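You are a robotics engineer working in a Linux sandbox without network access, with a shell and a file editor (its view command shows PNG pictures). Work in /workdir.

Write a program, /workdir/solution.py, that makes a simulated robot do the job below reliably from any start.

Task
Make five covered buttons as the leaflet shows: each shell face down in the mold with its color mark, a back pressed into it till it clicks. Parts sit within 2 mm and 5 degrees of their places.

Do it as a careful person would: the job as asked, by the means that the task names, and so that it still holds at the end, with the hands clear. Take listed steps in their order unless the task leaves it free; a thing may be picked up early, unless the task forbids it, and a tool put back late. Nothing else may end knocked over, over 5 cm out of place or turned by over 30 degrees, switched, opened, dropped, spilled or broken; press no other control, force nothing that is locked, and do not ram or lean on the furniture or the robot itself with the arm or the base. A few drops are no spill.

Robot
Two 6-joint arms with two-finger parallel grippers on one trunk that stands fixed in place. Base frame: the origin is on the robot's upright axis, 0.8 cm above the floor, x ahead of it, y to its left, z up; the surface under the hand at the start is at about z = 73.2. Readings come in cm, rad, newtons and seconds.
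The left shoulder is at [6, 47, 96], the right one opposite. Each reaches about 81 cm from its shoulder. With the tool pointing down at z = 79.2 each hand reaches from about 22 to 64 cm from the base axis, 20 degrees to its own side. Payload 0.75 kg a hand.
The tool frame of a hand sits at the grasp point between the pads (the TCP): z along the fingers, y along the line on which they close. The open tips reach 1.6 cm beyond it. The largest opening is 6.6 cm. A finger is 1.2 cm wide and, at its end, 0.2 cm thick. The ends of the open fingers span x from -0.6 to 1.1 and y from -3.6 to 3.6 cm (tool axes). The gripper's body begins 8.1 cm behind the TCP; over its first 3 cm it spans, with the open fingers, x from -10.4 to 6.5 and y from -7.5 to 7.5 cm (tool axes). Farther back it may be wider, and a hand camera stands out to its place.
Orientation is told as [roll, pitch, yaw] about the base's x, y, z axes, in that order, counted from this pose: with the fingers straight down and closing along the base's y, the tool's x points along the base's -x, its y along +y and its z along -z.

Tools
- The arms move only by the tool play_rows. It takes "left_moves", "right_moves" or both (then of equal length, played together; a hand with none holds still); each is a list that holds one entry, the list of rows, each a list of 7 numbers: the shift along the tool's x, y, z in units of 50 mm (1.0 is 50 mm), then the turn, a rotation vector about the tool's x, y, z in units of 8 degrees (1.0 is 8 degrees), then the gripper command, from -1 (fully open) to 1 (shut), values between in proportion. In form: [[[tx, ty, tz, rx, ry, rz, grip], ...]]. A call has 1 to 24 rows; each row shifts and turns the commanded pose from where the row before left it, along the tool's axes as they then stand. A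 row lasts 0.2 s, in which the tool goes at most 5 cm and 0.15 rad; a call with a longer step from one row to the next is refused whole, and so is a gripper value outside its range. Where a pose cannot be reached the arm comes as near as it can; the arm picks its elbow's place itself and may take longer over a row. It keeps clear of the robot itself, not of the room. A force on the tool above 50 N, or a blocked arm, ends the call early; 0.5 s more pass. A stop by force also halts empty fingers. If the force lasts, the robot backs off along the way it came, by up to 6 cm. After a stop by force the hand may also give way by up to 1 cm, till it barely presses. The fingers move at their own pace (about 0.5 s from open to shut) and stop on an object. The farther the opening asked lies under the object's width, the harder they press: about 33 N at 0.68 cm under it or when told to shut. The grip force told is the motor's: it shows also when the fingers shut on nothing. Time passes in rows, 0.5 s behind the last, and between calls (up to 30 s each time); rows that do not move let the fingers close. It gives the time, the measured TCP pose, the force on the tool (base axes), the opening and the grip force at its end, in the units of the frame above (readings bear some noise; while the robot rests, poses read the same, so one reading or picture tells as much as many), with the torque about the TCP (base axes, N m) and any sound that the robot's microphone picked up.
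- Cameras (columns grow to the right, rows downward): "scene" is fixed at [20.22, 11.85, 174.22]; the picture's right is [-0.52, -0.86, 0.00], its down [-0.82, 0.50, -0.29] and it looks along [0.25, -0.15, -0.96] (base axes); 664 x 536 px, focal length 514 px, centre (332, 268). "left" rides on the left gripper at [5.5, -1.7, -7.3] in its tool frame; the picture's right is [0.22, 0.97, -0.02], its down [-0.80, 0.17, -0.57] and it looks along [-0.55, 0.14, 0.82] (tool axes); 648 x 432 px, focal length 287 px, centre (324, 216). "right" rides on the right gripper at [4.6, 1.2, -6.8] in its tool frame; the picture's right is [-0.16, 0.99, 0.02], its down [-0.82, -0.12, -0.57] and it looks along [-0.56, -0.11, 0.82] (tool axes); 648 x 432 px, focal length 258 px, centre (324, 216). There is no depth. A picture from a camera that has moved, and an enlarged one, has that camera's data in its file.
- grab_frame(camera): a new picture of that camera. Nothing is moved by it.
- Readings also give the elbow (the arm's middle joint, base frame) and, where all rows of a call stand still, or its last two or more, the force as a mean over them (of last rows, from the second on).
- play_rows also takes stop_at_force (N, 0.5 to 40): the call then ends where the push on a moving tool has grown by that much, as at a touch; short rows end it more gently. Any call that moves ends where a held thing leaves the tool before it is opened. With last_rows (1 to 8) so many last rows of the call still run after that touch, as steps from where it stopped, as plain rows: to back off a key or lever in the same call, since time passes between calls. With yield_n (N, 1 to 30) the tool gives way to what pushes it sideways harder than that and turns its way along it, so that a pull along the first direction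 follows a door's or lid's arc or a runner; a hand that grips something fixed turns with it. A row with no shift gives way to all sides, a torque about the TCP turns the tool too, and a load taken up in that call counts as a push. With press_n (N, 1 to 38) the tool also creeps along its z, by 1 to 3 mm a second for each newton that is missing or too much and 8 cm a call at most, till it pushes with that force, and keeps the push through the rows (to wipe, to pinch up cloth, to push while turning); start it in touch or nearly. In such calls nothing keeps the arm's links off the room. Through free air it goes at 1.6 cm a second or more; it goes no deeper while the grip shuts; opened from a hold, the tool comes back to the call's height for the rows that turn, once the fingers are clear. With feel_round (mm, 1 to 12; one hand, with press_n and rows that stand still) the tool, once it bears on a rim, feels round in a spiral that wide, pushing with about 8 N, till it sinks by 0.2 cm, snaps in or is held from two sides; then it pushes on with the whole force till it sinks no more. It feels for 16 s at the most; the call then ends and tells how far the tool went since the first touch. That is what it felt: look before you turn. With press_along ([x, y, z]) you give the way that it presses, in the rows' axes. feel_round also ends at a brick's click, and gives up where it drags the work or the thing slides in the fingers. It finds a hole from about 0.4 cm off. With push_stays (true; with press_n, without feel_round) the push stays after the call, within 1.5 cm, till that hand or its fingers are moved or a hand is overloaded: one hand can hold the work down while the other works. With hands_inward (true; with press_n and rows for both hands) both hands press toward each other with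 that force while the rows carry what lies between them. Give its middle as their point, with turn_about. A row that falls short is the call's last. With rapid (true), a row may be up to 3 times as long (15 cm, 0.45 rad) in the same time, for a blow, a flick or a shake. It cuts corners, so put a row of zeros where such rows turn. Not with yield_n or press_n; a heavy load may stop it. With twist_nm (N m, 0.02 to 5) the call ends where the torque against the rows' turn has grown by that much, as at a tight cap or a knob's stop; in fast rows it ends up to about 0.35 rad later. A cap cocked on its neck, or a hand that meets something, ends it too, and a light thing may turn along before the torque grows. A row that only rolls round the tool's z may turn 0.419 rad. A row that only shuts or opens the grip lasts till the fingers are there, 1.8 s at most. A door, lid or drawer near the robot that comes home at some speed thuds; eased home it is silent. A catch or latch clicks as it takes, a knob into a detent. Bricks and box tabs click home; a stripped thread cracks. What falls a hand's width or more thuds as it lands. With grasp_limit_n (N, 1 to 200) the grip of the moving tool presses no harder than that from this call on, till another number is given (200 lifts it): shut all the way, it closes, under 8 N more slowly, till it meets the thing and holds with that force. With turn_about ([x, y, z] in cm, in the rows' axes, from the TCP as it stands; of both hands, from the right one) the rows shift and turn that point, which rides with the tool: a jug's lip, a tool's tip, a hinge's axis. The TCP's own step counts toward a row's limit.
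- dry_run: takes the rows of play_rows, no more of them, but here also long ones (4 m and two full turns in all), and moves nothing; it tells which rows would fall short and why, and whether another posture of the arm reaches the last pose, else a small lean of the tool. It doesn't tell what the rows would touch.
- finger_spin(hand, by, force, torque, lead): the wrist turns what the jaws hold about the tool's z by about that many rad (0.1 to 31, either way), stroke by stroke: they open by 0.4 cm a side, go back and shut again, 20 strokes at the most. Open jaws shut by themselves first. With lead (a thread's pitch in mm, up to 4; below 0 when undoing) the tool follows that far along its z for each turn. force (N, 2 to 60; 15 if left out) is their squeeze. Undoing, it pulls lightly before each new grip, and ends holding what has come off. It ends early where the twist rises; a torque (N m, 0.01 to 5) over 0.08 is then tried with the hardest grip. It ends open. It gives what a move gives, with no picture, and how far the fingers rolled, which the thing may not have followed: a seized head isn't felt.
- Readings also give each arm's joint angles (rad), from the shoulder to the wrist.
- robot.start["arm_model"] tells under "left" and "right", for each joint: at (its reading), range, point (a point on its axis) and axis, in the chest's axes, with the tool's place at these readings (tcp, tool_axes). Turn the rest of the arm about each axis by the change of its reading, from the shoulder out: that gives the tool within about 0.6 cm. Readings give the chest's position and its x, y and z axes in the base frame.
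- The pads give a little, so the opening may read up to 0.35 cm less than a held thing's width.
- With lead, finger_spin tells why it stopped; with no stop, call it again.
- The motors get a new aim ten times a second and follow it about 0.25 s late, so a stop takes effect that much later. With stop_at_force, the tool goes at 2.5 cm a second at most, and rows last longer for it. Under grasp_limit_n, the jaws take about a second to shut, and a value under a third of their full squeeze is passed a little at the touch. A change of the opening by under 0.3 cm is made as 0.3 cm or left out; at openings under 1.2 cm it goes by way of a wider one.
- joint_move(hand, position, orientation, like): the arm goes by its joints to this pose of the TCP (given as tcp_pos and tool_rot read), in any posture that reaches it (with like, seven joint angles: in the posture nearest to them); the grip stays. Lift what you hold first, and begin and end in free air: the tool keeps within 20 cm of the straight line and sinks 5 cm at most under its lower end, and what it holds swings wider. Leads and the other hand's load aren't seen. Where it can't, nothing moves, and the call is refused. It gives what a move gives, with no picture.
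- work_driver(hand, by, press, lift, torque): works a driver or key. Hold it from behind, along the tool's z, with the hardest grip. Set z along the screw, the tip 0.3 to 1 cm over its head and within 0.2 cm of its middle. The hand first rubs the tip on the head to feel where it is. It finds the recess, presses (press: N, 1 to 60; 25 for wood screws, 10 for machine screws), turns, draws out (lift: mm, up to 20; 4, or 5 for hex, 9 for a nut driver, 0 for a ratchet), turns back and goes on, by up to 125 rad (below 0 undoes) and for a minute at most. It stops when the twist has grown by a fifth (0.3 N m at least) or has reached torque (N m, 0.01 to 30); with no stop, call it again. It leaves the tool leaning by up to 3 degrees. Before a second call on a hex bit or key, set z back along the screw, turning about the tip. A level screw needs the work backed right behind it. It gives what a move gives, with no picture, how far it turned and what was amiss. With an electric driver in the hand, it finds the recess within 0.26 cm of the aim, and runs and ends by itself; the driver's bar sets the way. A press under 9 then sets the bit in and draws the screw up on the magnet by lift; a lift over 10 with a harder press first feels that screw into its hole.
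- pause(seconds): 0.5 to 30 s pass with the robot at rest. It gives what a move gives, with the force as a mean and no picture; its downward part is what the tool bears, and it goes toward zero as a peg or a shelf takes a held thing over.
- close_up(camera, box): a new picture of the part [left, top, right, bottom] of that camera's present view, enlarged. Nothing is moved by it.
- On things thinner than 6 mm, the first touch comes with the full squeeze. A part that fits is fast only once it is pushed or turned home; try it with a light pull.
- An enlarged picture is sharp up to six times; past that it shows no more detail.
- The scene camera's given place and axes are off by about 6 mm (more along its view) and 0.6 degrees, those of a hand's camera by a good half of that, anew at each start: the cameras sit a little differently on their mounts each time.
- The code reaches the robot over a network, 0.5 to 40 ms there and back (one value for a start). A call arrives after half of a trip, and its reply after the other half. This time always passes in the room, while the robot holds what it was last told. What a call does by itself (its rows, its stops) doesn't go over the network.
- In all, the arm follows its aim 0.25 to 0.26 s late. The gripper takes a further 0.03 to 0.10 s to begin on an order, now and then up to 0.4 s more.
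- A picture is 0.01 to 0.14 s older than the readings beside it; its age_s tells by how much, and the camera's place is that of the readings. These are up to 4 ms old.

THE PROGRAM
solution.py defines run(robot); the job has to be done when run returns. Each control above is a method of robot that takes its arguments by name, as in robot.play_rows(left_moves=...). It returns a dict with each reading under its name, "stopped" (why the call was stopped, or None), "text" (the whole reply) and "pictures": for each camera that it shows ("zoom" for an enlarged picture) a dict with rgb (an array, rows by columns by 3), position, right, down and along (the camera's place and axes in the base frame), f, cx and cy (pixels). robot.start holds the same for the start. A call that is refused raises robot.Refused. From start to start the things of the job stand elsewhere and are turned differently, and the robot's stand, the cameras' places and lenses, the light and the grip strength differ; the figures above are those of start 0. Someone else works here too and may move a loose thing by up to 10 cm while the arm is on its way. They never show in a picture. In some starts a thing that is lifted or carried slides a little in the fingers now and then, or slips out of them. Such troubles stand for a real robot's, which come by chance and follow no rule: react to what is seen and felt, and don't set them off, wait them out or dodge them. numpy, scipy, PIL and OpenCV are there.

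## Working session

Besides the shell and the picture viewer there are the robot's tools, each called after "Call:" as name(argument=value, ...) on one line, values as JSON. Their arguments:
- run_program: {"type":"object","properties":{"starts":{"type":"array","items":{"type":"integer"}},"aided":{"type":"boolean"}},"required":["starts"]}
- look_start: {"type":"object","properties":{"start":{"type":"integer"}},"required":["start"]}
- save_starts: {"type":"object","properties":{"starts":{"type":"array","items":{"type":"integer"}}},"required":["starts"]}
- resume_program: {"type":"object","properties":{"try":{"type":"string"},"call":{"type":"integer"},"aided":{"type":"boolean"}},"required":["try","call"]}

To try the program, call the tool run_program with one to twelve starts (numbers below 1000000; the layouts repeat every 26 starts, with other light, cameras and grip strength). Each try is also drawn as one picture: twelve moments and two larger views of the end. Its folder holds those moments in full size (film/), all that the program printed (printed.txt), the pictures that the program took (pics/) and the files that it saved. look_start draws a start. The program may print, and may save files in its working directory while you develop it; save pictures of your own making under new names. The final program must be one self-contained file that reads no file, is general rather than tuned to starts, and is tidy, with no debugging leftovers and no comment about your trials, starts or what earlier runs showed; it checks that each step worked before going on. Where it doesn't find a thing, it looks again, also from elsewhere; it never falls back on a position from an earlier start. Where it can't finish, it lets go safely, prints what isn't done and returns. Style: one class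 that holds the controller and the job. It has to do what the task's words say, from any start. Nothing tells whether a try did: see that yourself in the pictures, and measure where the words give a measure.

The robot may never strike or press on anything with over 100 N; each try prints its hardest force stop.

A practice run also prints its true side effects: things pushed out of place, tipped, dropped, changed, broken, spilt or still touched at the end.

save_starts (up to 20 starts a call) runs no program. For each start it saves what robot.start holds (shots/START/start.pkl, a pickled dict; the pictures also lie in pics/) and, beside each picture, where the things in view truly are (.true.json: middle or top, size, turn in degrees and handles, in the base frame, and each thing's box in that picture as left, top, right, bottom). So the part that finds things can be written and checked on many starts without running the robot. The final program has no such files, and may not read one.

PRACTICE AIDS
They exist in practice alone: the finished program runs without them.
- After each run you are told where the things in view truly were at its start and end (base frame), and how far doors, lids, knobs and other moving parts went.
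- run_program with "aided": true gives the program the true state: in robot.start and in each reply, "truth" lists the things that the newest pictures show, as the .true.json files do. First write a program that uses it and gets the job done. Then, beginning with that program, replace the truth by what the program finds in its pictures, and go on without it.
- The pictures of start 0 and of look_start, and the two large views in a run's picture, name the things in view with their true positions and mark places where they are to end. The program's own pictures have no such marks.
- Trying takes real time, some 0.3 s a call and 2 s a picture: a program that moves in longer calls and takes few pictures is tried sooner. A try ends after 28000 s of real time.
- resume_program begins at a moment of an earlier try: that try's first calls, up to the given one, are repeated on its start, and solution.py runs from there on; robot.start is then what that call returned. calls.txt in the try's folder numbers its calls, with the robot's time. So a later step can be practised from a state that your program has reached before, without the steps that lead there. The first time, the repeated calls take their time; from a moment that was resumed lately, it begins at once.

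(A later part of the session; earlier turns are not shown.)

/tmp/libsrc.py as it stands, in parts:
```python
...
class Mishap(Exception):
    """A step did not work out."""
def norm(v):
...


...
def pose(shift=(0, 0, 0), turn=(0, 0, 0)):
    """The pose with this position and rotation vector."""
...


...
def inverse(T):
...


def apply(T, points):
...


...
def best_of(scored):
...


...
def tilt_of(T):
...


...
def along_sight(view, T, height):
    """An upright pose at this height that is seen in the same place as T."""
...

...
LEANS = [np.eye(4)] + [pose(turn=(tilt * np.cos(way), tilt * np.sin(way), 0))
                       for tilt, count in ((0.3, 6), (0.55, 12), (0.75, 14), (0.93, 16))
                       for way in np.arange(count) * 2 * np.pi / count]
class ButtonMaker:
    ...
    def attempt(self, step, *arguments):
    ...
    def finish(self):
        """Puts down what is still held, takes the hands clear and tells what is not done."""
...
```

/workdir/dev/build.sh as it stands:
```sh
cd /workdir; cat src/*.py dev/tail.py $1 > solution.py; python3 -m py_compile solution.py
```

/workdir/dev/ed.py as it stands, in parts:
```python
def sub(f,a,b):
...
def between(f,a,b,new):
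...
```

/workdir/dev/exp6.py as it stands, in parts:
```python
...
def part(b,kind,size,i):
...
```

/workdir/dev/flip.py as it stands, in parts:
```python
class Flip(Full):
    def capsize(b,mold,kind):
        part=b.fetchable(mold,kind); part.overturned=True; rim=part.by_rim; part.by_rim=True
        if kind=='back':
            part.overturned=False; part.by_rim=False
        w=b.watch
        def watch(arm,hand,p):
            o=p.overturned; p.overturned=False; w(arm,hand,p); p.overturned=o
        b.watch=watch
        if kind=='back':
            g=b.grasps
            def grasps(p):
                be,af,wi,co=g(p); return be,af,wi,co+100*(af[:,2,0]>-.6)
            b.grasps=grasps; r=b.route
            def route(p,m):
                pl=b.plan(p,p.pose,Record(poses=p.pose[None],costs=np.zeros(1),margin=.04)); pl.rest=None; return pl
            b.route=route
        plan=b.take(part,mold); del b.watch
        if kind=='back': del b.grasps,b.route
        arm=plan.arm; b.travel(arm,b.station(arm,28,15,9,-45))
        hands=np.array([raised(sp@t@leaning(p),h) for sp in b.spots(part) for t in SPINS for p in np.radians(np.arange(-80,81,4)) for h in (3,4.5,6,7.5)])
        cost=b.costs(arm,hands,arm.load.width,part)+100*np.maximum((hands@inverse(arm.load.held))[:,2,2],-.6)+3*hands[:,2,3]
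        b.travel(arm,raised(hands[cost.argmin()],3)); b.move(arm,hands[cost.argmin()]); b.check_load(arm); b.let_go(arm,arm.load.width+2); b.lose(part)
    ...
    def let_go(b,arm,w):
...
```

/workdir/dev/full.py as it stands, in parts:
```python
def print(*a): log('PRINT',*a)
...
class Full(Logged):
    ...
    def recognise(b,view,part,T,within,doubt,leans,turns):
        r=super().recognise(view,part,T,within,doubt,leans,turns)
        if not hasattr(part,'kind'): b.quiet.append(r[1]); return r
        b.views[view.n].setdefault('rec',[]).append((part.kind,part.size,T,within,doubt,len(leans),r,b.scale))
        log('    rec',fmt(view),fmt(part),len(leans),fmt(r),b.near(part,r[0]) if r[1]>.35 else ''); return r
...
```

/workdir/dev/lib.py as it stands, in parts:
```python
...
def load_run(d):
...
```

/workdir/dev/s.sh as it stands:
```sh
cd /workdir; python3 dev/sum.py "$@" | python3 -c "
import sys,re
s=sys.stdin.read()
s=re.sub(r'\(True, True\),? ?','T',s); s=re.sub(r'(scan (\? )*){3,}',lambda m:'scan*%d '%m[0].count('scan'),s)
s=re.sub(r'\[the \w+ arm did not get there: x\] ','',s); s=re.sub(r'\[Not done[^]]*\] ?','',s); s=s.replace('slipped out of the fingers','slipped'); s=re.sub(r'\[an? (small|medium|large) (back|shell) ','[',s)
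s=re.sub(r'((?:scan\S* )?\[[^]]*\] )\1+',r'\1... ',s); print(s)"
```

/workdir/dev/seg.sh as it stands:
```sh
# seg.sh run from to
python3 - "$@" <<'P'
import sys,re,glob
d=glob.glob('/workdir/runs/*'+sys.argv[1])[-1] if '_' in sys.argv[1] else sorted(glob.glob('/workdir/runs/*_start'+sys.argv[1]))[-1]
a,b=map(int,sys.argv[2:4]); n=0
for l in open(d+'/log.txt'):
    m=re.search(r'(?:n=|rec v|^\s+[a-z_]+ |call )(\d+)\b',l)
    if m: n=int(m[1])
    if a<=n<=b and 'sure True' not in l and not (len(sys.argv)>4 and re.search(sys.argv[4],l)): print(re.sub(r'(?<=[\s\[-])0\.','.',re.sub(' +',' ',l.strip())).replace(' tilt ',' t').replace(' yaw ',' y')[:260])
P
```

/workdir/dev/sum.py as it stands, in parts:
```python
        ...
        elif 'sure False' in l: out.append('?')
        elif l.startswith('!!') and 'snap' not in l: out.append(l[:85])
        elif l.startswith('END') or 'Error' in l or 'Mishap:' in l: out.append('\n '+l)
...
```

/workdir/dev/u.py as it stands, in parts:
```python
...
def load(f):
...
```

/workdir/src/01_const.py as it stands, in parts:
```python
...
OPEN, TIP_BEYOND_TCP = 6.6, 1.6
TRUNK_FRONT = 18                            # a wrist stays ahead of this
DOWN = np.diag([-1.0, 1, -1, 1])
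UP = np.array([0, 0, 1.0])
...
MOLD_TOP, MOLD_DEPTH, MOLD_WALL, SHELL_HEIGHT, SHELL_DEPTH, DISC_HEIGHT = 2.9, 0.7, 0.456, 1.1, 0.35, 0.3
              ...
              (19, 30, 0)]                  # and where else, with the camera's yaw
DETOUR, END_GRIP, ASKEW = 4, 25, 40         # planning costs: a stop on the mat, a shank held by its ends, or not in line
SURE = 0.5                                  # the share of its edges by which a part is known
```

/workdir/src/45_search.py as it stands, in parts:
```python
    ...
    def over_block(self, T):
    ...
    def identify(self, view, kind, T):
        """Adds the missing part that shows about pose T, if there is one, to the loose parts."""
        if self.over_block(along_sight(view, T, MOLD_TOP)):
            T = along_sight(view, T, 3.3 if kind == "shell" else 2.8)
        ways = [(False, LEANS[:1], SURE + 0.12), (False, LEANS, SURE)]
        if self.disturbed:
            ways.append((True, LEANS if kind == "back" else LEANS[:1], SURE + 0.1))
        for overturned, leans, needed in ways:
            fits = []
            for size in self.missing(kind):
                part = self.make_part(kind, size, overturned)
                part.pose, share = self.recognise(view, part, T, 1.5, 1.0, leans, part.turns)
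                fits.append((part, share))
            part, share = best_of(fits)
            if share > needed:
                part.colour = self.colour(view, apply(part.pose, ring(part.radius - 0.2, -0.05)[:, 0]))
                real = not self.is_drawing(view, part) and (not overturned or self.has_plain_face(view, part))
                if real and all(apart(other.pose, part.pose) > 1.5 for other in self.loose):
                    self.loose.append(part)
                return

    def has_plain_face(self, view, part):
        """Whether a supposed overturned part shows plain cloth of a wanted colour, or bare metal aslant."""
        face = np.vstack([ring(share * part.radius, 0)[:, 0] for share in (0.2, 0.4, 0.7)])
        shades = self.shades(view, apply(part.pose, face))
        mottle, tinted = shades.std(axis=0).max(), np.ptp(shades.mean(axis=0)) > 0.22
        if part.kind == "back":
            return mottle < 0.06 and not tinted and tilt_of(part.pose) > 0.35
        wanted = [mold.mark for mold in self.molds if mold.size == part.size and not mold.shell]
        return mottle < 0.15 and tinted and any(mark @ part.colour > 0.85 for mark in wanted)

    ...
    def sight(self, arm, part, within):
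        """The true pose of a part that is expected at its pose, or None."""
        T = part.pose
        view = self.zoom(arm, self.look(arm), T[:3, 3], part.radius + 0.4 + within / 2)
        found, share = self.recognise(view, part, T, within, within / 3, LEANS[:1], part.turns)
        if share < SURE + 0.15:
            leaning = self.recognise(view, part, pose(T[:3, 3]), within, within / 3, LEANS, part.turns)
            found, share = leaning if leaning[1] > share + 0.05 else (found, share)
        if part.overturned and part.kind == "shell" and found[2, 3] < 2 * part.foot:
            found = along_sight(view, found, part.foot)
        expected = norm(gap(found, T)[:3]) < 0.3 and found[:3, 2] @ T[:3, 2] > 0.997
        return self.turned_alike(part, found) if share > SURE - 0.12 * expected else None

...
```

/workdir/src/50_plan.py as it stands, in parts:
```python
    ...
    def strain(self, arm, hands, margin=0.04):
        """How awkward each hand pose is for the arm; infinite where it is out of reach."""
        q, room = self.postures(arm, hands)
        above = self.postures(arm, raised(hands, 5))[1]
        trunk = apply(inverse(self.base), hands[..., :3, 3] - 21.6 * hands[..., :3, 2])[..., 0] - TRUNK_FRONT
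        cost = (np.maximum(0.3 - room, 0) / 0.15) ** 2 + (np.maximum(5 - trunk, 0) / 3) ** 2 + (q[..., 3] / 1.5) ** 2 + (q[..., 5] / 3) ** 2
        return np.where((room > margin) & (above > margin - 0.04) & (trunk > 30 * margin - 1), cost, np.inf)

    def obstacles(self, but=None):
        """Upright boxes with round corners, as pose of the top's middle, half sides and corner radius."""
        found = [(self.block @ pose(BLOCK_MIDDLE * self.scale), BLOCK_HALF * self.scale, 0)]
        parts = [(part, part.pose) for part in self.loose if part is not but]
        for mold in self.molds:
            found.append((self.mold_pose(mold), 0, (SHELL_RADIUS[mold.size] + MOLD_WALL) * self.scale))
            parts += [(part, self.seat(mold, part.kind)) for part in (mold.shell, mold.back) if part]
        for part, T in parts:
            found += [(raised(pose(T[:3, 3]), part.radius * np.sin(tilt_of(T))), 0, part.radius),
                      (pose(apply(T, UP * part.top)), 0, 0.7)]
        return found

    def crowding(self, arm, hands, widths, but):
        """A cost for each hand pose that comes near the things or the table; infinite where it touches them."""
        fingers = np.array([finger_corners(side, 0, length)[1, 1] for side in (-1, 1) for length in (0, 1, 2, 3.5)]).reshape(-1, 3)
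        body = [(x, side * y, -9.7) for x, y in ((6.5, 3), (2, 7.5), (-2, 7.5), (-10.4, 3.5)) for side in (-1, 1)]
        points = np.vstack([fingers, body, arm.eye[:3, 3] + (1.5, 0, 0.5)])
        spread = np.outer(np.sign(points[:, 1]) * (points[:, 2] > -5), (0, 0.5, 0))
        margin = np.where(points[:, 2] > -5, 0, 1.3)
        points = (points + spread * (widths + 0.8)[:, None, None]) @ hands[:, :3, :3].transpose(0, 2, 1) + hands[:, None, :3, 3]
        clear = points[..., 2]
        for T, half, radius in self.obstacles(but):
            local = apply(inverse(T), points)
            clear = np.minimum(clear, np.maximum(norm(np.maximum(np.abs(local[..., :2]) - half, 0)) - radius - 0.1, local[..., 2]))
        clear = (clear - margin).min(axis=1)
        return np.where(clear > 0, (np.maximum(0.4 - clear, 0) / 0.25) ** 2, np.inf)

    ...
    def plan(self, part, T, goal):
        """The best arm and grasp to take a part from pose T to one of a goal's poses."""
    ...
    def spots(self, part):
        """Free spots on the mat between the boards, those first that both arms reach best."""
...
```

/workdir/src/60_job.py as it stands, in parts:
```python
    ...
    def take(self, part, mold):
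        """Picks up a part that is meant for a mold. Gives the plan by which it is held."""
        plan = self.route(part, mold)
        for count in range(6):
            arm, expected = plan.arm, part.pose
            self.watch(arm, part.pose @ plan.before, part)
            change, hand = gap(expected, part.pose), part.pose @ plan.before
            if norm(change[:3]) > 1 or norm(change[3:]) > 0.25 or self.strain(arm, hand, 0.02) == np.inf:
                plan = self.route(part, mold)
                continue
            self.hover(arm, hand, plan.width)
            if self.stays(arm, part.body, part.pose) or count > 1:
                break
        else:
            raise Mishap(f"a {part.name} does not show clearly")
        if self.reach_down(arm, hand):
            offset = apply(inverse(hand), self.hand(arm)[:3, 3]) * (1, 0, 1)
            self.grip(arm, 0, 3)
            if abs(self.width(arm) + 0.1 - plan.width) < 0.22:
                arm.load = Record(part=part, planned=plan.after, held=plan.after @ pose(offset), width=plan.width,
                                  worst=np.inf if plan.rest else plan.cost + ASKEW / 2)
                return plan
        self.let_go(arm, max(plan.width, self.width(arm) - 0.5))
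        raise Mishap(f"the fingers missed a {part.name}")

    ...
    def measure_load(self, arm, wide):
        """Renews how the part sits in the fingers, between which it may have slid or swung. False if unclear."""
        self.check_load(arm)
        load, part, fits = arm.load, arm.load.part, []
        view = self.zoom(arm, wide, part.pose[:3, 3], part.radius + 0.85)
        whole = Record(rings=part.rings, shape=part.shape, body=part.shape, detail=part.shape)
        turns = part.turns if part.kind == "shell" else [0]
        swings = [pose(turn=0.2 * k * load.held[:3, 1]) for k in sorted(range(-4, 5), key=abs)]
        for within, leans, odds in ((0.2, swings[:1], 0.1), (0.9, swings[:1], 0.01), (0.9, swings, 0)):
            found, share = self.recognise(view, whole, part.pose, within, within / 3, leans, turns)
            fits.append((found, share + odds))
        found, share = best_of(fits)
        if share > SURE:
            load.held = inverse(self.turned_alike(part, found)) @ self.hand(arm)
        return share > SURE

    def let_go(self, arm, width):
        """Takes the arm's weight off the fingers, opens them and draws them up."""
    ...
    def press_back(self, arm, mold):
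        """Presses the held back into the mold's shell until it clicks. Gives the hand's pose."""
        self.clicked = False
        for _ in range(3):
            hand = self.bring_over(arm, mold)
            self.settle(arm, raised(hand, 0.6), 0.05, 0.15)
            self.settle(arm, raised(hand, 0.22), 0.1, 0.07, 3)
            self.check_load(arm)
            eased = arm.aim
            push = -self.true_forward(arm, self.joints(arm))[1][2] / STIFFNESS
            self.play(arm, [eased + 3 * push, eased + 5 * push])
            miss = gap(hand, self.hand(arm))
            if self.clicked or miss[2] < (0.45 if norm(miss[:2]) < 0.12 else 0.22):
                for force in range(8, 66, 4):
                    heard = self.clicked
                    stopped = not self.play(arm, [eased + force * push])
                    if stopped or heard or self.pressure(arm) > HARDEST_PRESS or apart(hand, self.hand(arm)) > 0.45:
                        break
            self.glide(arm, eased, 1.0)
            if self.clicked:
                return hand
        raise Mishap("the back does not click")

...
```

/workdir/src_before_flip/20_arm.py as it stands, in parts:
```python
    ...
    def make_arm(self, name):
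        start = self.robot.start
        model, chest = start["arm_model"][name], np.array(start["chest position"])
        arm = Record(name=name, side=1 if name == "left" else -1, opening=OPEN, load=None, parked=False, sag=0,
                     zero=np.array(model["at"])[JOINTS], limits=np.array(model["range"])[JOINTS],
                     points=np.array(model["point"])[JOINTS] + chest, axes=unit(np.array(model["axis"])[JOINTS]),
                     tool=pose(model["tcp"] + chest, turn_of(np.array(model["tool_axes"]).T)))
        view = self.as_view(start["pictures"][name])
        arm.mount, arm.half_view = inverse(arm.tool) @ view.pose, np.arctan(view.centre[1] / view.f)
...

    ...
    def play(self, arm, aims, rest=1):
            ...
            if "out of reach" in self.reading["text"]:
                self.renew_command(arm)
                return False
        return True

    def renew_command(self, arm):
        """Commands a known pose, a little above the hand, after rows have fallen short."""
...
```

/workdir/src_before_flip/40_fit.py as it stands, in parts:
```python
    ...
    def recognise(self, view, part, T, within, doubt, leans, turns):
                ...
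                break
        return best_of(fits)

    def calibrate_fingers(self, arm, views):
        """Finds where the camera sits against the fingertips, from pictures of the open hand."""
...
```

```bash
cd /workdir && grep -h "call 142 \|call 487 \|call 489 " runs/032_start37/log.txt | cut -c1-420; sh dev/seg.sh 37 124 146 'colour|!!' | cut -c1-150; sh dev/seg.sh 38 58 72 'colour|!!| \.[0-4][0-9]\)' | cut -c1-150; grep -B1 colour runs/032_start37/log.txt | grep "rec v\(4[5-8]\|59\)" | tr -s ' '| cut -c1-130; python3 - <<'E'
import pickle,numpy as np
D=pickle.load(open('/workdir/runs/032_start37/views.pkl','rb')); print(np.round(D['arms'][0].limits,2).tolist())
E
```

```text
  !! call 142 None ["left hand out of reach, approached as far as the arm can: row 1 (row 1: the arm would meet the robot's body; short by 0.4 cm and 0.017 rad)"]
  !! call 487 None ["right hand out of reach, approached as far as the arm can: row 12 (row 12: the arm would meet the robot's body; short by 3.0 cm and 0.017 rad)"]
  !! call 489 None ["right hand out of reach, approached as far as the arm can: row 1 (row 1: the arm would meet the robot's body; short by 1.6 cm and 0.017 rad)"]
rec v124 small back 1 ([43.19 3.66 2.99] y90.6 t.6 .15)
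rec v124 small back 49 ([43.43 3.83 2.57] y91.3 t7.4 .18)
rec v124 small back 49 ([44.28 3.97 2.24] y-3.9 t30.3 .23)
rec v125 small back 1 ([ 43.43 -14.09 2.72] y90.6 t.9 .17)
rec v125 small back 49 ([ 43.54 -14.19 2.39] y90.5 t10.3 .20)
rec v125 small back 49 ([ 43.88 -14.33 2.1 ] y-1.0 t12.4 .27)
rec v126 small back 1 ([ 50.54 -15.73 2.55] y86.7 t.9 .17)
rec v126 small back 49 ([ 50.56 -15.48 2.92] y77.9 t20.9 .27)
rec v126 small back 49 ([ 50.66 -15.45 2.99] y-2.3 t25.1 .30)
rec v127 small back 1 ([43.75 -8.99 2.39] y90.1 t.3 .17)
rec v127 small back 49 ([43.55 -9. 2.38] y90.6 t10.3 .21)
rec v127 small back 49 ([43.49 -9.03 2.68] y1.8 t20.5 .25)
rec v128 small back 1 ([ 42.94 -15.91 3.16] y179.6 t.8 .12)
rec v128 small back 49 ([ 43.69 -16.02 2.72] y179.5 t5.5 .16)
rec v128 small back 49 ([ 42.25 -15.52 2.92] y-3.3 t32.2 .22)
scan n=129 t=176 cpu=35 right back
rec v131 small back 1 ([ 43.74 -14.3 2.6 ] y89.2 t.4 .16)
rec v131 small back 49 ([ 43.76 -14.21 2.19] y96.6 t16.6 .22)
rec v131 small back 49 ([ 43.5 -14.37 2.85] y4.2 t31.4 .25)
rec v132 small back 1 ([29.07 -1.53 .57] y114.2 t.7 .25)
rec v132 small back 49 ([29.08 -2.04 1.48] y109.4 t26.0 .29)
rec v132 small back 49 ([29.87 -.91 1.22] y-5.8 t47.6 .68) true [29.24 -1.09] d2.4 y-74 t132
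take n=132 t=176 cpu=41 small back mold11.2
route 132 small back mold11.2 -> plan(left 1.3 w2.4 pitch-70 skew0 z-.05 rest=False)
rec v136 small back 1 ([29.9 -.83 1.14] y-5.7 t47.5 .75) true [29.24 -1.09] d2.4 y-74 t132
stays 140 True part .69 [-. .01 -.04]
settle 143 3 [ .01 -.27 .92] Fz 2.50
grip 145 4.29 .00
PRINT Trying again: the fingers missed a small back
take n=146 t=201 cpu=42 small back mold11.2
route 146 small back mold11.2 -> plan(left 1.6 w2.4 pitch-70 skew0 z-.05 rest=False)
scan n=59 t=88 cpu=9 left shell
rec v61 small shell 1 ([45.3 12.72 3.66] y-6.6 t.5 .14)
rec v61 small shell 49 ([45.21 12.7 3.65] y-4.9 t5.3 .17)
rec v61 small shell 1 ([45.55 12.57 3.37] y.0 t.4 .25)
rec v62 small shell 1 ([45.17 -2.34 3.58] y18.4 t.1 .11)
rec v62 small shell 49 ([43.8 -3.33 3.35] y8.0 t12.0 .16)
rec v62 small shell 1 ([44.86 -2.64 4.01] y.0 t2.1 .22)
rec v63 small shell 1 ([45.83 17.66 3.02] y18.3 t1.3 .12)
rec v63 small shell 49 ([45.63 17.56 3.23] y4.8 t3.9 .13)
rec v63 small shell 1 ([44.84 17.37 4.04] y-.0 t1.9 .22)
rec v64 small shell 1 ([49.6 -2.56 3.04] y-5.8 t.8 .13)
rec v64 small shell 49 ([49.18 -2.38 3.64] y22.0 t15.0 .19)
rec v64 small shell 1 ([49.49 -2.57 3.43] y-.0 t.1 .78) true [30.81 9.29] d2.7 y-128 t180
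rec v65 small shell 1 ([49.57 17.63 3.46] y3.2 t.3 .21)
rec v65 small shell 49 ([49.13 17.96 3.36] y12.4 t37.6 .21)
rec v65 small shell 1 ([49.5 17.6 3.44] y.0 t.1 .76) true [46.49 27.42] d3.5 y-89 t0
rec v66 small shell 1 ([45.33 2.21 3.45] y18.6 t.4 .14)
rec v66 small shell 49 ([43.97 1.62 3.29] y18.9 t18.3 .18)
rec v66 small shell 1 ([46.29 2.24 2.67] y.0 t2.1 .26)
scan n=68 t=98 cpu=14 right shell
rec v70 small shell 1 ([45.62 -3.42 3.27] y.5 t.4 .09)
rec v70 small shell 49 ([44.91 -3.45 3.13] y20.3 t38.5 .22)
rec v70 small shell 1 ([46.37 -4.52 3.08] y.0 t.3 .19)
rec v71 small shell 1 ([ 43.23 -19.91 3.44] y17.6 t.8 .21)
rec v71 small shell 49 ([ 43.47 -19.84 3.02] y1.0 t26.3 .20)
rec v71 small shell 1 ([ 43.26 -19.92 3.34] y.0 t1.7 .92) true [30.81 9.29] d2.7 y-128 t180
rec v72 small shell 1 ([ 42.28 -24.15 3.39] y11.2 t1.0 .22)
rec v72 small shell 49 ([ 42.8 -24.56 2.61] y17.1 t8.7 .20)
rec v72 small shell 1 ([ 42.41 -24.29 3.15] y.0 t.4 .87) true [30.81 9.29] d2.7 y-128 t180
 rec v455 medium back 49 ([48.03 -9.02 3.43] yaw 0.0 tilt 5.2 0.65) true [29.54 0.19] d2.4 yaw -112 tilt 132
 rec v456 medium back 49 ([ 48.38 -14.28 2.73] yaw 0.0 tilt 0.1 0.62) true [ 46.96 -36.5 ] d3.3 yaw 141 tilt 0
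 rec v462 medium back 49 ([47.93 -9.26 3.52] yaw 0.1 tilt 4.8 0.61) true [29.54 0.19] d2.4 yaw -112 tilt 132
 rec v469 medium back 49 ([47.99 -9.07 3.63] yaw -0.0 tilt 5.3 0.66) true [29.54 0.19] d2.4 yaw -112 tilt 132
 rec v476 medium back 49 ([48.76 9.44 1.72] yaw -8.3 tilt 48.3 0.70) true [29.54 0.19] d2.4 yaw -112 tilt 132
 rec v480 medium back 49 ([49.17 -9.2 1.87] yaw -10.7 tilt 48.3 0.66) true [29.54 0.19] d2.4 yaw -112 tilt 132
 rec v481 medium back 49 ([74.44 7.29 0.06] yaw 69.0 tilt 5.4 0.57) true [29.54 0.19] d2.4 yaw -112 tilt 132
 rec v485 medium back 1 ([23.91 2.91 0.48] yaw 62.8 tilt 0.2 0.74) true [23.7 2.63] d3.3 yaw -117 tilt 0
 rec v590 large back 49 ([46.94 -2.78 4.21] yaw -0.3 tilt 0.3 0.63) true [31.06 1.78] d2.4 yaw -131 tilt 132
 rec v594 large back 49 ([48.76 -8.72 2.6 ] yaw -0.0 tilt 2.9 0.68) true [31.06 1.78] d2.4 yaw -131 tilt 132
 rec v595 large back 49 ([ 48.62 -14.12 2.23] yaw -0.0 tilt 7.0 0.67) true [ 46.96 -36.5 ] d3.3 yaw 141 tilt 0
 rec v596 large back 49 ([28.06 -2.39 1.33] yaw -0.0 tilt 0.1 0.85) true [27.82 -2.59] d4.4 yaw 103 tilt 180
 rec v597 large back 49 ([47.46 -3.09 3.87] yaw 0.0 tilt 1.0 0.60) true [31.06 1.78] d2.4 yaw -131 tilt 132
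[[-3.05, 3.05], [-1.82, 1.22], [0.03, 3.11], [-3.05, 3.05], [-1.83, 2.2], [-3.05, 3.05]]
```

View /workdir/runs/032_start37/film.png

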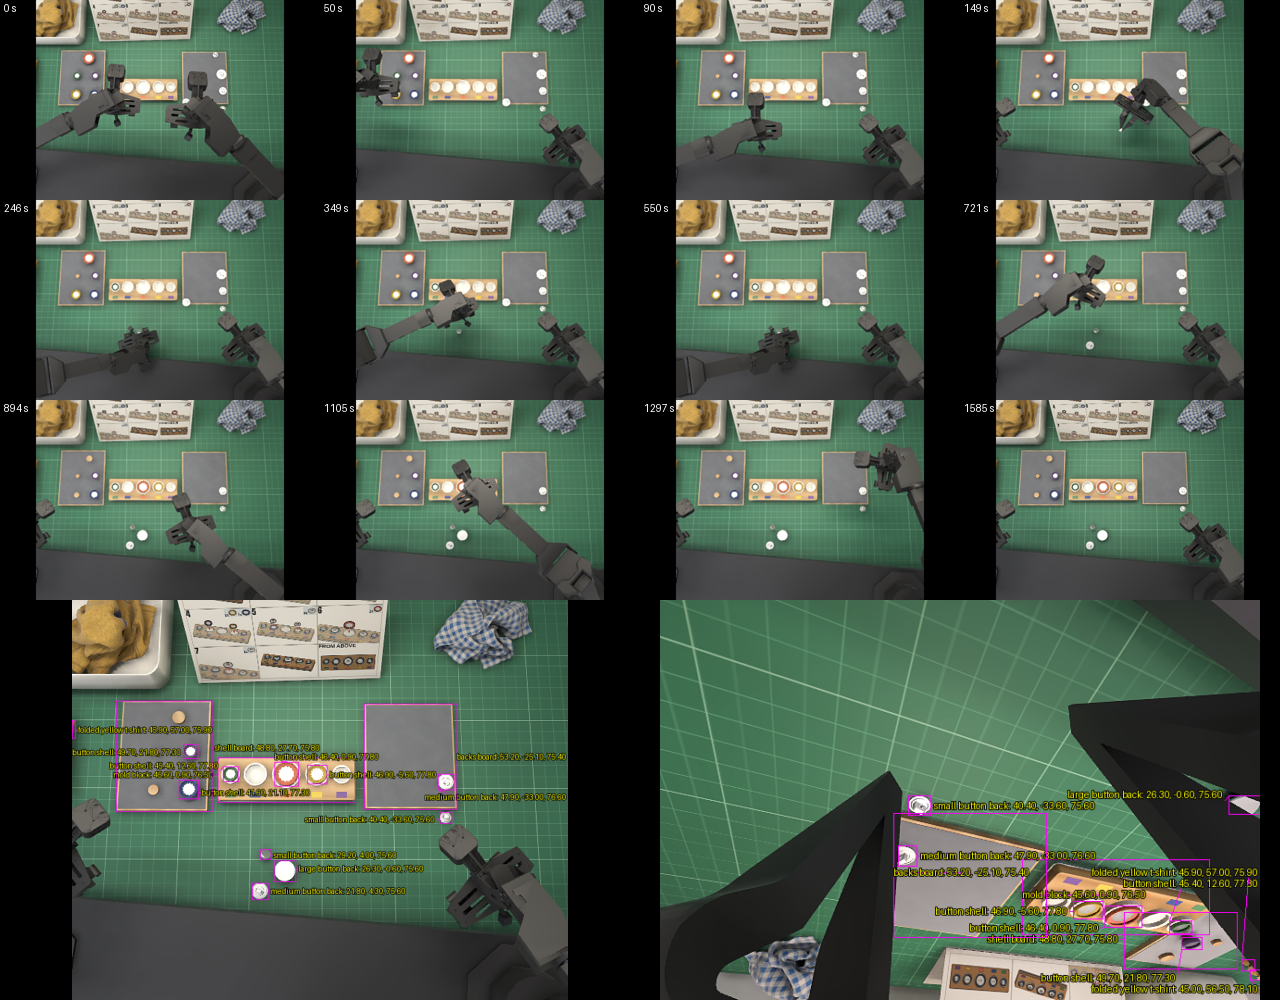

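```bash
cd /workdir/dev && grep -B3 "seems to lie" ../runs/032_start38/log.txt ../runs/032_start37/log.txt -h | grep "rec v" | tr -s ' ' | cut -c1-120; cat > /tmp/t.py <<'E'
import sys; sys.path.insert(0,'.')
from lib import *
body=np.array([(x, side * y, -9.7) for x, y in ((6.5, 3), (2, 7.5), (-2, 7.5), (-10.4, 3.5)) for side in (-1, 1)]+[(0,0,-21.6)])
D,V=load_run('../runs/032_start37')
v=V[140]; print(apply(inverse(D['base'])@v.pose@inverse(v.eye),body).round(1).tolist())
lo=[]
for d in glob.glob('../runs/03[012]_*')+glob.glob('../runs/029_*'):
    D=pickle.load(open(d+'/views.pkl','rb'))
    for n,v in D['views'].items():
        P=apply(inverse(D['base'])@v['pose']@inverse(v['eye']),body); i=P[:,0].argmin(); lo.append((*P[i].round(0),i))
print(np.array(sorted(set(lo))[:45]).astype(int).tolist())
E
python3 /tmp/t.py
```

```text
 rec v75 small shell 1 ([31.87 10.38 -0.15] yaw 0.0 tilt 0.8 0.60) true [30.81 9.29] d2.7 yaw -128 tilt 180
 rec v91 small shell 1 ([32. 9.32 -0.06] yaw -0.0 tilt 2.2 0.63) true [30.81 9.29] d2.7 yaw -128 tilt 180
 rec v106 small shell 1 ([31.99 9.36 0.01] yaw -0.1 tilt 2.5 0.61) true [30.81 9.29] d2.7 yaw -128 tilt 180
 rec v352 small shell 1 ([31.87 10.3 -0.09] yaw -0.0 tilt 2.1 0.60) true [30.81 9.29] d2.7 yaw -128 tilt 180
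 rec v540 small shell 1 ([31.97 9.38 0.02] yaw -0.0 tilt 2.2 0.62) true [30.81 9.29] d2.7 yaw -128 tilt 180
 rec v978 large back 49 ([50.75 13.4 2.16] yaw 1.9 tilt 65.3 0.62) true [49.75 1.48] d3.0 yaw -88 tilt 0
 rec v614 large back 49 ([48.14 3.92 2.62] yaw -0.0 tilt 53.5 0.60) true [31.06 1.78] d2.4 yaw -131 tilt 132
 rec v629 large back 49 ([48.13 3.93 2.62] yaw -0.0 tilt 53.8 0.60) true [31.06 1.78] d2.4 yaw -131 tilt 132
[[30.2, 2.6, 88.9], [33.1, -2.5, 87.9], [24.2, 4.6, 87.9], [31.6, -8.2, 85.3], [20.9, 3.0, 86.3], [28.3, -9.8, 83.7], [15.9, -3.8, 82.3], [19.4, -9.7, 81.1], [23.1, -6.6, 96.6]]
[[15, 0, 81, 6], [15, 0, 82, 6], [16, -71, 116, 0], [16, -4, 82, 6], [16, -3, 82, 6], [16, 2, 101, 0], [16, 10, 85, 2], [16, 10, 87, 2], [17, -3, 102, 1], [18, -3, 102, 1], [18, -2, 89, 6], [18, -2, 92, 6], [18, 0, 102, 1], [19, -10, 102, 0], [19, -8, 101, 0], [19, 4, 82, 0], [19, 4, 84, 0], [19, 5, 101, 0], [19, 6, 101, 0], [20, -11, 103, 0], [20, -5, 102, 0], [20, -3, 85, 1], [20, -3, 86, 3], [20, -2, 86, 3], [20, 0, 84, 3], [20, 0, 86, 3], [20, 0, 87, 3], [20, 1, 86, 2], [20, 2, 84, 2], [20, 2, 85, 2], [20, 2, 86, 2], [20, 2, 87, 2], [20, 3, 84, 0], [20, 3, 102, 1], [20, 8, 102, 1], [20, 11, 102, 1], [20, 14, 102, 0], [20, 23, 94, 1], [21, -17, 102, 1], [21, -15, 97, 1], [21, -15, 98, 1], [21, -15, 101, 1], [21, -14, 97, 1], [21, -14, 98, 1], [21, -8, 97, 3]]
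```

```bash
cd /workdir/dev && python3 - <<'E'
from ed import *
sub('src/45_search.py','''        if part.overturned and part.kind == "shell" and found[2, 3] < 2 * part.foot:
            found = along_sight(view, found, part.foot)
''','')
sub('src/40_fit.py','''                break
        return best_of(fits)
''','''                break
        found, share = best_of(fits)
        if part.overturned and part.kind == "shell" and found[2, 3] < 2 * part.foot:
            found = along_sight(view, found, part.foot)     # a dome's outline hardly tells its distance
        return found, share
''')
sub('src/60_job.py','Record(rings=part.rings, shape=part.shape, body=part.shape, detail=part.shape)','Record(**{**vars(part), "body": part.shape, "detail": part.shape})')
sub('src/45_search.py','''        if self.over_block(along_sight(view, T, MOLD_TOP)):
            T = along_sight(view, T, 3.3 if kind == "shell" else 2.8)
        ways = [(False, LEANS[:1], SURE + 0.12), (False, LEANS, SURE)]
        if self.disturbed:
''','''        ways = [(False, LEANS[:1], SURE + 0.12), (False, LEANS, SURE)]
        if self.over_block(along_sight(view, T, MOLD_TOP)):
            T = along_sight(view, T, 3.3 if kind == "shell" else 2.8)
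        elif self.disturbed:
''')
sub('src/45_search.py',' and not tinted and tilt_of(part.pose) > 0.35',' and not tinted')
sub('src/45_search.py','or bare metal aslant','or bare metal')
sub('src/01_const.py','''TRUNK_FRONT = 18                            # a wrist stays ahead of this
''','''GRIPPER_BODY = np.array([(x, side * y, -9.7) for x, y in ((6.5, 3), (2, 7.5), (-2, 7.5), (-10.4, 3.5))
                         for side in (-1, 1)])
WRIST = np.array([0, 0, -21.6])
TRUNK_FRONT = 16.5
''')
between('src/50_plan.py','        trunk = apply(','    def obstacles','''        front = (inverse(self.base) @ hands)[..., 0, :]
        trunk = np.minimum((front[..., :3] @ GRIPPER_BODY.T).min(axis=-1), front[..., :3] @ WRIST - 1.5)
        trunk += front[..., 3] - TRUNK_FRONT
        cost = (np.maximum(0.3 - room, 0) / 0.15) ** 2 + (np.maximum(5 - trunk, 0) / 3) ** 2
        cost += (q[..., 3] / 1.5) ** 2 + (q[..., 5] / 3) ** 2
        cost += sum(BALKED * np.exp(-(norm(q - posture) / 0.4) ** 2) for posture in arm.balked)
        return np.where((room > margin) & (above > margin - 0.04) & (trunk > 30 * margin - 1), cost, np.inf)

''')
sub('src/50_plan.py','''        body = [(x, side * y, -9.7) for x, y in ((6.5, 3), (2, 7.5), (-2, 7.5), (-10.4, 3.5)) for side in (-1, 1)]
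        points = np.vstack([fingers, body,''','''        points = np.vstack([fingers, GRIPPER_BODY,''')
between('src/01_const.py','DETOUR, END_GRIP','SURE =','''DETOUR = 4                                  # planning costs: a stop on the mat,
END_GRIP, ASKEW = 25, 40                    # a shank held by its ends, or set out of line,
BALKED = 6                                  # and a posture in which a step has failed
''')
sub('src/20_arm.py','parked=False, sag=0,','parked=False, sag=0, balked=[],')
sub('src/20_arm.py','''                self.renew_command(arm)
''','''                arm.balked.append(way[-1])
                self.renew_command(arm)
''')
sub('src/60_job.py','''        self.let_go(arm, max(plan.width''','''        arm.balked.append(arm.aim)
        self.let_go(arm, max(plan.width''')
sub('src/60_job.py','''        raise Mishap("the back does not click")''','''        arm.balked.append(arm.aim)
        raise Mishap("the back does not click")''')
sub('dev/flip.py','for sp in b.spots(part) for t','for sp in [pose(apply(b.base,(b.block[0,3]-15,0,74)))] for t')
sub('dev/flip.py','(0,3,2)','(0,4,3,2)')
E
sed -i "s/out.append(l\[:85\])/out.append('!'+l.split()[2]+' '+(l.split('(')[1][:40] if 'out of reach' in l else l[12:80]))/" sum.py
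cd .. && sh dev/build.sh "dev/full.py dev/flip.py" && echo ok
```

```text
ok
```

Call:
run_program(starts=[37,38], aided=true)

```text
start 37: the program ran to its end; ended at 220 s after 155 calls; force stops 0; side effects: cb shell green is still touched; picture: runs/033_start37/film.png
truly, at the start (base frame, cm): mold block middle [45.5, 0.9, 76.5], turned -85.0 degrees; button shell middle [49.1, 29.5, 77.3], turned 40.0 degrees; button shell middle [41.6, 21.1, 77.3], turned -85.0 degrees; button shell middle [57.3, 25.5, 77.3], turned -85.0 degrees; button shell middle [40.9, 28.8, 77.3], turned -85.0 degrees; button shell middle [49.7, 21.8, 77.3], turned -85.0 degrees; small button back middle [40.4, -33.6, 75.6], turned 76.0 degrees; medium button back middle [47.9, -33.1, 76.6], turned 145.0 degrees; large button back middle [55.2, -32.1, 76.6], turned 128.0 degrees; medium button back middle [41.7, -17.8, 76.6], turned -116.0 degrees; small button back middle [63.8, -29.1, 76.6], turned -110.0 degrees; shell board middle [48.8, 27.7, 75.8], turned -85.0 degrees; backs board middle [53.2, -25.1, 75.4], turned -85.0 degrees
truly, at the end (base frame, cm): mold block middle [45.5, 0.9, 76.5], turned -85.0 degrees; button shell middle [45.6, 12.3, 81.4], turned 147.0 degrees; button shell middle [41.6, 21.1, 77.3], turned -85.0 degrees; button shell middle [57.3, 25.5, 77.3], turned -85.0 degrees; button shell middle [40.9, 28.8, 77.3], turned -85.0 degrees; button shell middle [49.7, 21.8, 77.3], turned -85.0 degrees; small button back middle [40.4, -33.6, 75.6], turned 76.0 degrees; medium button back middle [47.9, -33.1, 76.6], turned 145.0 degrees; large button back middle [55.2, -32.1, 76.6], turned 128.0 degrees; medium button back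 middle [41.7, -17.8, 76.6], turned -116.0 degrees; small button back middle [63.8, -29.1, 76.6], turned -110.0 degrees; shell board middle [48.8, 27.7, 75.8], turned -85.0 degrees; button leaflet middle [77.3, 3.5, 87.7], turned -84.0 degrees; backs board middle [53.2, -25.1, 75.4], turned -85.0 degrees; yellow t-shirt middle [74.8, 43.5, 78.5], its own corners (two of the hem, then the upper outer ends) [[82.7, 44.6, 75.5], [75.5, 43.2, 75.5], [69.1, 52.9, 75.5], [80.9, 36.3, 75.5]], the middle of its top edge [66.3, 45.1, 75.9], 20% lying open; sewing basket middle [75.1, 44.4, 79.0], turned -85.0 degrees

start 38: the program ran to its end; ended at 105 s after 77 calls; force stops 0; side effects: cb shell green is still touched; picture: runs/033_start38/film.png
truly, at the start (base frame, cm): mold block middle [49.1, 4.9, 75.1], turned -93.0 degrees; button shell middle [56.6, 32.8, 75.9], turned -93.0 degrees; button shell middle [47.9, 25.1, 75.9], turned -93.0 degrees; button shell middle [64.1, 27.5, 75.9], turned -93.0 degrees; button shell middle [48.4, 33.3, 75.9], turned -93.0 degrees; button shell middle [56.1, 24.7, 75.9], turned -93.0 degrees; small button back middle [46.9, -33.2, 75.4], turned -2.0 degrees; medium button back middle [42.2, -23.2, 75.4], turned 30.0 degrees; large button back middle [62.1, -24.0, 75.4], turned -115.0 degrees; medium button back middle [40.9, -27.7, 75.4], turned 87.0 degrees; small button back middle [53.7, -31.5, 75.4], turned 49.0 degrees; backs board middle [53.3, -25.5, 74.3], turned -100.0 degrees
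truly, at the end (base frame, cm): mold block middle [49.1, 4.9, 75.1], turned -93.0 degrees; button shell middle [50.5, 15.0, 79.6], turned 70.0 degrees; button shell middle [47.9, 25.1, 75.9], turned -93.0 degrees; button shell middle [64.1, 27.5, 75.9], turned -93.0 degrees; button shell middle [56.1, 24.7, 75.9], turned -93.0 degrees; small button back middle [46.9, -33.2, 75.4], turned -2.0 degrees; medium button back middle [42.2, -23.2, 75.4], turned 30.0 degrees; large button back middle [62.1, -24.0, 75.4], turned -115.0 degrees; medium button back middle [40.9, -27.7, 75.4], turned 87.0 degrees; small button back middle [53.7, -31.5, 75.4], turned 49.0 degrees; shell board middle [56.1, 31.0, 74.6], turned -93.0 degrees; backs board middle [53.3, -25.5, 74.3], turned -100.0 degrees; button leaflet middle [82.7, 4.6, 87.2], turned -91.0 degrees; yellow t-shirt middle [84.0, 43.0, 77.4], its own corners (two of the hem, then the upper outer ends) [[92.0, 43.0, 74.3], [84.7, 42.6, 74.3], [79.7, 53.1, 74.3], [89.1, 35.0, 74.3]], the middle of its top edge [75.8, 45.8, 74.7], 20% lying open; sewing basket middle [83.2, 45.2, 77.7], turned -88.0 degrees
```

```bash
cd /workdir && sh dev/s.sh runs/033_* | sed 's/\[letgo [0-9]* [0-2]\] //g'
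```

```text
== runs/033_start37 scan l24p60 ? ? [letgo 56 128] 
 59 11.2s scan*3 l27p-45 r36p50 [dropoff 102 True] [letgo 110 92] scan l2p15 [is not where it was] scan l2p25 
 ValueError: max() iterable argument is empty 
 END [(False, False), (False, False), (False, False), (False, False), (False, False)]
== runs/033_start38 scan l26p-45 [letgo 56 125] | 59 11.2s scan l1p5 
 ValueError: max() iterable argument is empty 
 END [(False, False), (False, False), (False, False), (False, False), (False, False)]
```

```bash
cd /workdir && sed -i "s/if not hasattr(part,'kind'): b.quiet/if getattr(b,'quiet',None) is not None and part.body is part.shape: b.quiet/" dev/full.py && cat > src/90_run.py <<'E'


def run(robot):
    maker = ButtonMaker(robot)
    try:
        maker.attempt(maker.work)
    finally:
        maker.finish()
E
sh dev/build.sh "dev/full.py dev/flip.py" && echo ok
```

```text
ok
```

Call:
run_program(starts=[37,38], aided=true)

```text
start 37: the program ran to its end; ended at 1459 s after 897 calls; force stops 0; side effects: none; picture: runs/034_start37/film.png
truly, at the start (base frame, cm): mold block middle [45.5, 0.9, 76.5], turned -85.0 degrees; button shell middle [49.1, 29.5, 77.3], turned 40.0 degrees; button shell middle [41.6, 21.1, 77.3], turned -85.0 degrees; button shell middle [57.3, 25.5, 77.3], turned -85.0 degrees; button shell middle [40.9, 28.8, 77.3], turned -85.0 degrees; button shell middle [49.7, 21.8, 77.3], turned -85.0 degrees; small button back middle [40.4, -33.6, 75.6], turned 76.0 degrees; medium button back middle [47.9, -33.1, 76.6], turned 145.0 degrees; large button back middle [55.2, -32.1, 76.6], turned 128.0 degrees; medium button back middle [41.7, -17.8, 76.6], turned -116.0 degrees; small button back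 middle [63.8, -29.1, 76.6], turned -110.0 degrees; shell board middle [48.8, 27.7, 75.8], turned -85.0 degrees; backs board middle [53.2, -25.1, 75.4], turned -85.0 degrees
truly, at the end (base frame, cm): mold block middle [45.5, 0.9, 76.5], turned -85.0 degrees; button shell middle [45.4, 12.6, 77.8], turned -102.0 degrees; button shell middle [41.5, 21.1, 77.3], turned -86.0 degrees; button shell middle [46.4, 0.9, 77.8], turned 94.0 degrees; button shell middle [46.9, -5.5, 77.8], turned -81.0 degrees; button shell middle [47.3, -10.7, 77.8], turned 168.0 degrees; small button back middle [32.3, -9.6, 75.6], turned 43.0 degrees; medium button back middle [47.9, -33.0, 76.6], turned 145.0 degrees; large button back middle [46.4, 0.9, 78.7], turned 96.0 degrees; medium button back middle [46.9, -5.5, 78.7], turned -83.0 degrees; small button back middle [47.3, -10.7, 78.7], turned -86.0 degrees; shell board middle [48.8, 27.7, 75.8], turned -85.0 degrees; folded yellow t-shirt middle [45.0, 56.5, 78.1], turned -84.0 degrees; backs board middle [53.2, -25.1, 75.4], turned -85.0 degrees; folded yellow t-shirt middle [45.9, 57.0, 75.9], turned -87.0 degrees

start 38: the program ran to its end; ended at 1330 s after 851 calls; force stops 0; side effects: none; picture: runs/034_start38/film.png
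truly, at the start (base frame, cm): mold block middle [49.1, 4.9, 75.1], turned -93.0 degrees; button shell middle [56.6, 32.8, 75.9], turned -93.0 degrees; button shell middle [47.9, 25.1, 75.9], turned -93.0 degrees; button shell middle [64.1, 27.5, 75.9], turned -93.0 degrees; button shell middle [48.4, 33.3, 75.9], turned -93.0 degrees; button shell middle [56.1, 24.7, 75.9], turned -93.0 degrees; small button back middle [46.9, -33.2, 75.4], turned -2.0 degrees; medium button back middle [42.2, -23.2, 75.4], turned 30.0 degrees; large button back middle [62.1, -24.0, 75.4], turned -115.0 degrees; medium button back middle [40.9, -27.7, 75.4], turned 87.0 degrees; small button back middle [53.7, -31.5, 75.4], turned 49.0 degrees; backs board middle [53.3, -25.5, 74.3], turned -100.0 degrees
truly, at the end (base frame, cm): mold block middle [49.1, 4.8, 75.1], turned -93.0 degrees; button shell middle [50.5, 15.2, 76.4], turned 71.0 degrees; button shell middle [47.9, 25.1, 75.9], turned -93.0 degrees; button shell middle [49.8, 4.8, 76.4], turned 42.0 degrees; button shell middle [49.6, -1.0, 76.4], turned -2.0 degrees; button shell middle [49.3, -5.6, 76.4], turned -23.0 degrees; small button back middle [49.3, -5.6, 77.1], turned 87.0 degrees; medium button back middle [49.6, -1.0, 77.1], turned -92.0 degrees; large button back middle [49.8, 4.8, 77.1], turned -92.0 degrees; medium button back middle [40.9, -27.7, 75.4], turned 87.0 degrees; small button back middle [50.5, 15.2, 77.1], turned 86.0 degrees; backs board middle [53.3, -25.5, 74.3], turned -100.0 degrees; shell board middle [56.1, 31.0, 74.6], turned -93.0 degrees; folded yellow t-shirt middle [56.2, 60.1, 76.9], turned -92.0 degrees; folded yellow t-shirt middle [57.3, 60.4, 74.8], turned -95.0 degrees
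```

```bash
cd /workdir && sh dev/s.sh runs/034_* | sed 's/\[letgo [0-9]* [0-2]\] //g'
```

```text
== runs/034_start37 scan l24p60 ? ? [letgo 58 128] 
 61 11.2s scan l2p5 scan [letgo 124 108] 
 127 11.2b scan*3 l0p80 [is not where it was] scan*3 l0p80 [is not where it was] scan*3 l1p80 [is not where it was] scan*3 l0p80 [is not where it was] scan*3 l0p80 [is not where it was] scan*3 l1p80 [is not where it was] scan*3 l1p80 [is not where it was] scan*3 l0p80 [is not where it was] scan*3 l1p80 [is not where it was] scan*3 l0p80 [is not where it was] scan*3 l1p80 [is not where it was] [Giving up: a small back does not get to its seat] scan l24p60 ? [letgo 417 128] 
 420 -11.2s scan r36p50 [dropoff 437 True] [letgo 446 92] scan r2p5 [letgo 509 108] 
 512 -11.2b scan r2p-70 [dropoff 534 True] [letgo 542 121] scan r1p5 l24p60 ? [letgo 606 128] 
 609 -6.2s scan r2p15 ? [letgo 663 113] 
 666 -6.2b scan l2p-70 !677 row 2: the arm would meet the robot's bo [the left arm did not get there: out of reach] r2p-70 !686 row 3: the arm would meet the robot's bo [the right arm did not get there: out of reach] l4p-70 !696 row 2: the arm would meet the robot's bo [the left arm did not get there: out of reach] l5p80 [dropoff 710 True] [letgo 719 119] scan l3p30 l25p60 [letgo 782 128] 
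 785 0.0s scan l2p15 [letgo 845 108] 
 848 0.0b scan l2p15 
 END [(True, False), (False, False), TTT]
== runs/034_start38 scan l26p-45 [letgo 54 125] 
 57 11.2s scan l1p5 scan [letgo 112 108] 
 115 11.2b scan*8 r1p-70 [dropoff 209 True] [letgo 218 118] scan l1p10 l26p-45 [letgo 286 125] 
 289 -11.2s scan l38p-35 [dropoff 303 True] [letgo 311 86] scan r2p15 [letgo 371 108] 
 374 -11.2b scan*3 [seems to lie out of reach] scan*6 r1p-75 [dropoff 469 True] [letgo 479 123] scan r2p15 l25p-45 [letgo 562 125] 
 565 -6.2s scan l38p-35 [dropoff 580 True] [letgo 588 85] scan r2p20 [letgo 648 108] 
 651 -6.2b scan r1p-70 [dropoff 670 True] [letgo 679 117] scan r3p-20 l26p-45 [letgo 747 125] 
 750 0.0s scan l2p15 [letgo 800 108] 
 803 0.0b scan l2p-15 
 END [T(False, False), TTT]
```

```bash
cd /workdir && sh dev/seg.sh 37 140 175 'colour|!!| \.[0-4][0-9]\)$| \.[3-4][0-9]\) true' | cut -c1-150 | head -20; sh dev/seg.sh 37 668 690 'colour| \.[0-4][0-9]\)' | cut -c1-200| head;  grep -B3 "seems to lie" runs/034_start38/log.txt -h | grep "rec v" | tr -s ' ' | cut -c1-120
```

```text
rec v140 small back 1 ([48. 9.08 3.92] y111.5 t1.9 .26)
rec v140 small back 49 ([47.74 8.97 4.1 ] y19.9 t30.4 .21)
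rec v141 small back 1 ([43.86 3.94 2.5 ] y89.9 t.4 .16)
rec v141 small back 49 ([43.82 3.95 2.29] y90.1 t35.1 .20)
rec v142 small back 1 ([ 43.21 -13.16 3.82] y.0 t.7 .17)
rec v142 small back 49 ([ 43.52 -13.65 3.57] y74.1 t46.7 .26)
rec v143 small back 1 ([ 43.68 -16.15 2.53] y.4 t.3 .27)
rec v143 small back 49 ([ 43.72 -16.27 2.38] y2.1 t2.2 .27)
rec v144 small back 1 ([73.58 7.51 .73] y96.4 t3.0 .63) true [35.37 -.94] d2.4 y102 t122
rec v145 small back 1 ([49.27 -7.55 3.04] y102.3 t.1 .12)
rec v145 small back 49 ([49.92 -8.24 2.79] y102.3 t47.8 .14)
rec v146 small back 1 ([44.04 9.27 2. ] y89.7 t.6 .15)
rec v146 small back 49 ([43.35 8.87 3.61] y88.4 t11.9 .16)
scan n=148 t=224 cpu=67 right back
rec v150 small back 1 ([35.67 -1.03 .81] y10.7 t.4 .24)
rec v150 small back 49 ([35.64 -1.65 1.85] y16.7 t52.2 .28)
rec v150 small back 49 ([35.71 -1.44 1.24] y7.7 t58.3 .76) true [35.37 -.94] d2.4 y102 t122
take n=150 t=224 cpu=72 small back mold11.2
route 150 small back mold11.2 -> plan(left .5 w2.4 pitch80 skew0 z-.03 rest=False)
PRINT Trying again: a small back is not where it was
scan n=669 t=1159 cpu=526 left back
rec v671 medium back 1 ([35.29 1.74 .56] y108.1 t.5 .20)
rec v671 medium back 49 ([34.5 1.61 .38] y99.1 t24.2 .29)
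rec v671 medium back 49 ([34.83 1.49 1.19] y-.1 t35.7 .78) true [34.14 1.35] d3.3 y-85 t144
take n=671 t=1159 cpu=532 medium back mold-6.2
route 671 medium back mold-6.2 -> plan(left 2.2 w3.3 pitch-70 skew0 z-.05 rest=False)
rec v674 medium back 1 ([34.79 1.49 1.21] y-.1 t36.1 .81) true [34.14 1.35] d3.3 y-85 t144
!! call 677 None ["left hand out of reach, approached as far as the arm can: row 2 (row 2: the arm would meet the robot's body; short by 1.5 cm and .0 rad)"]
PRINT Trying again: the left arm did not get there: out of reach
take n=678 t=1177 cpu=533 medium back mold-6.2
 rec v400 small back 49 ([75.99 17.62 1.31] yaw 103.9 tilt 21.9 0.59) true [49.72 17.71] d2.2 yaw 90 tilt 0
```

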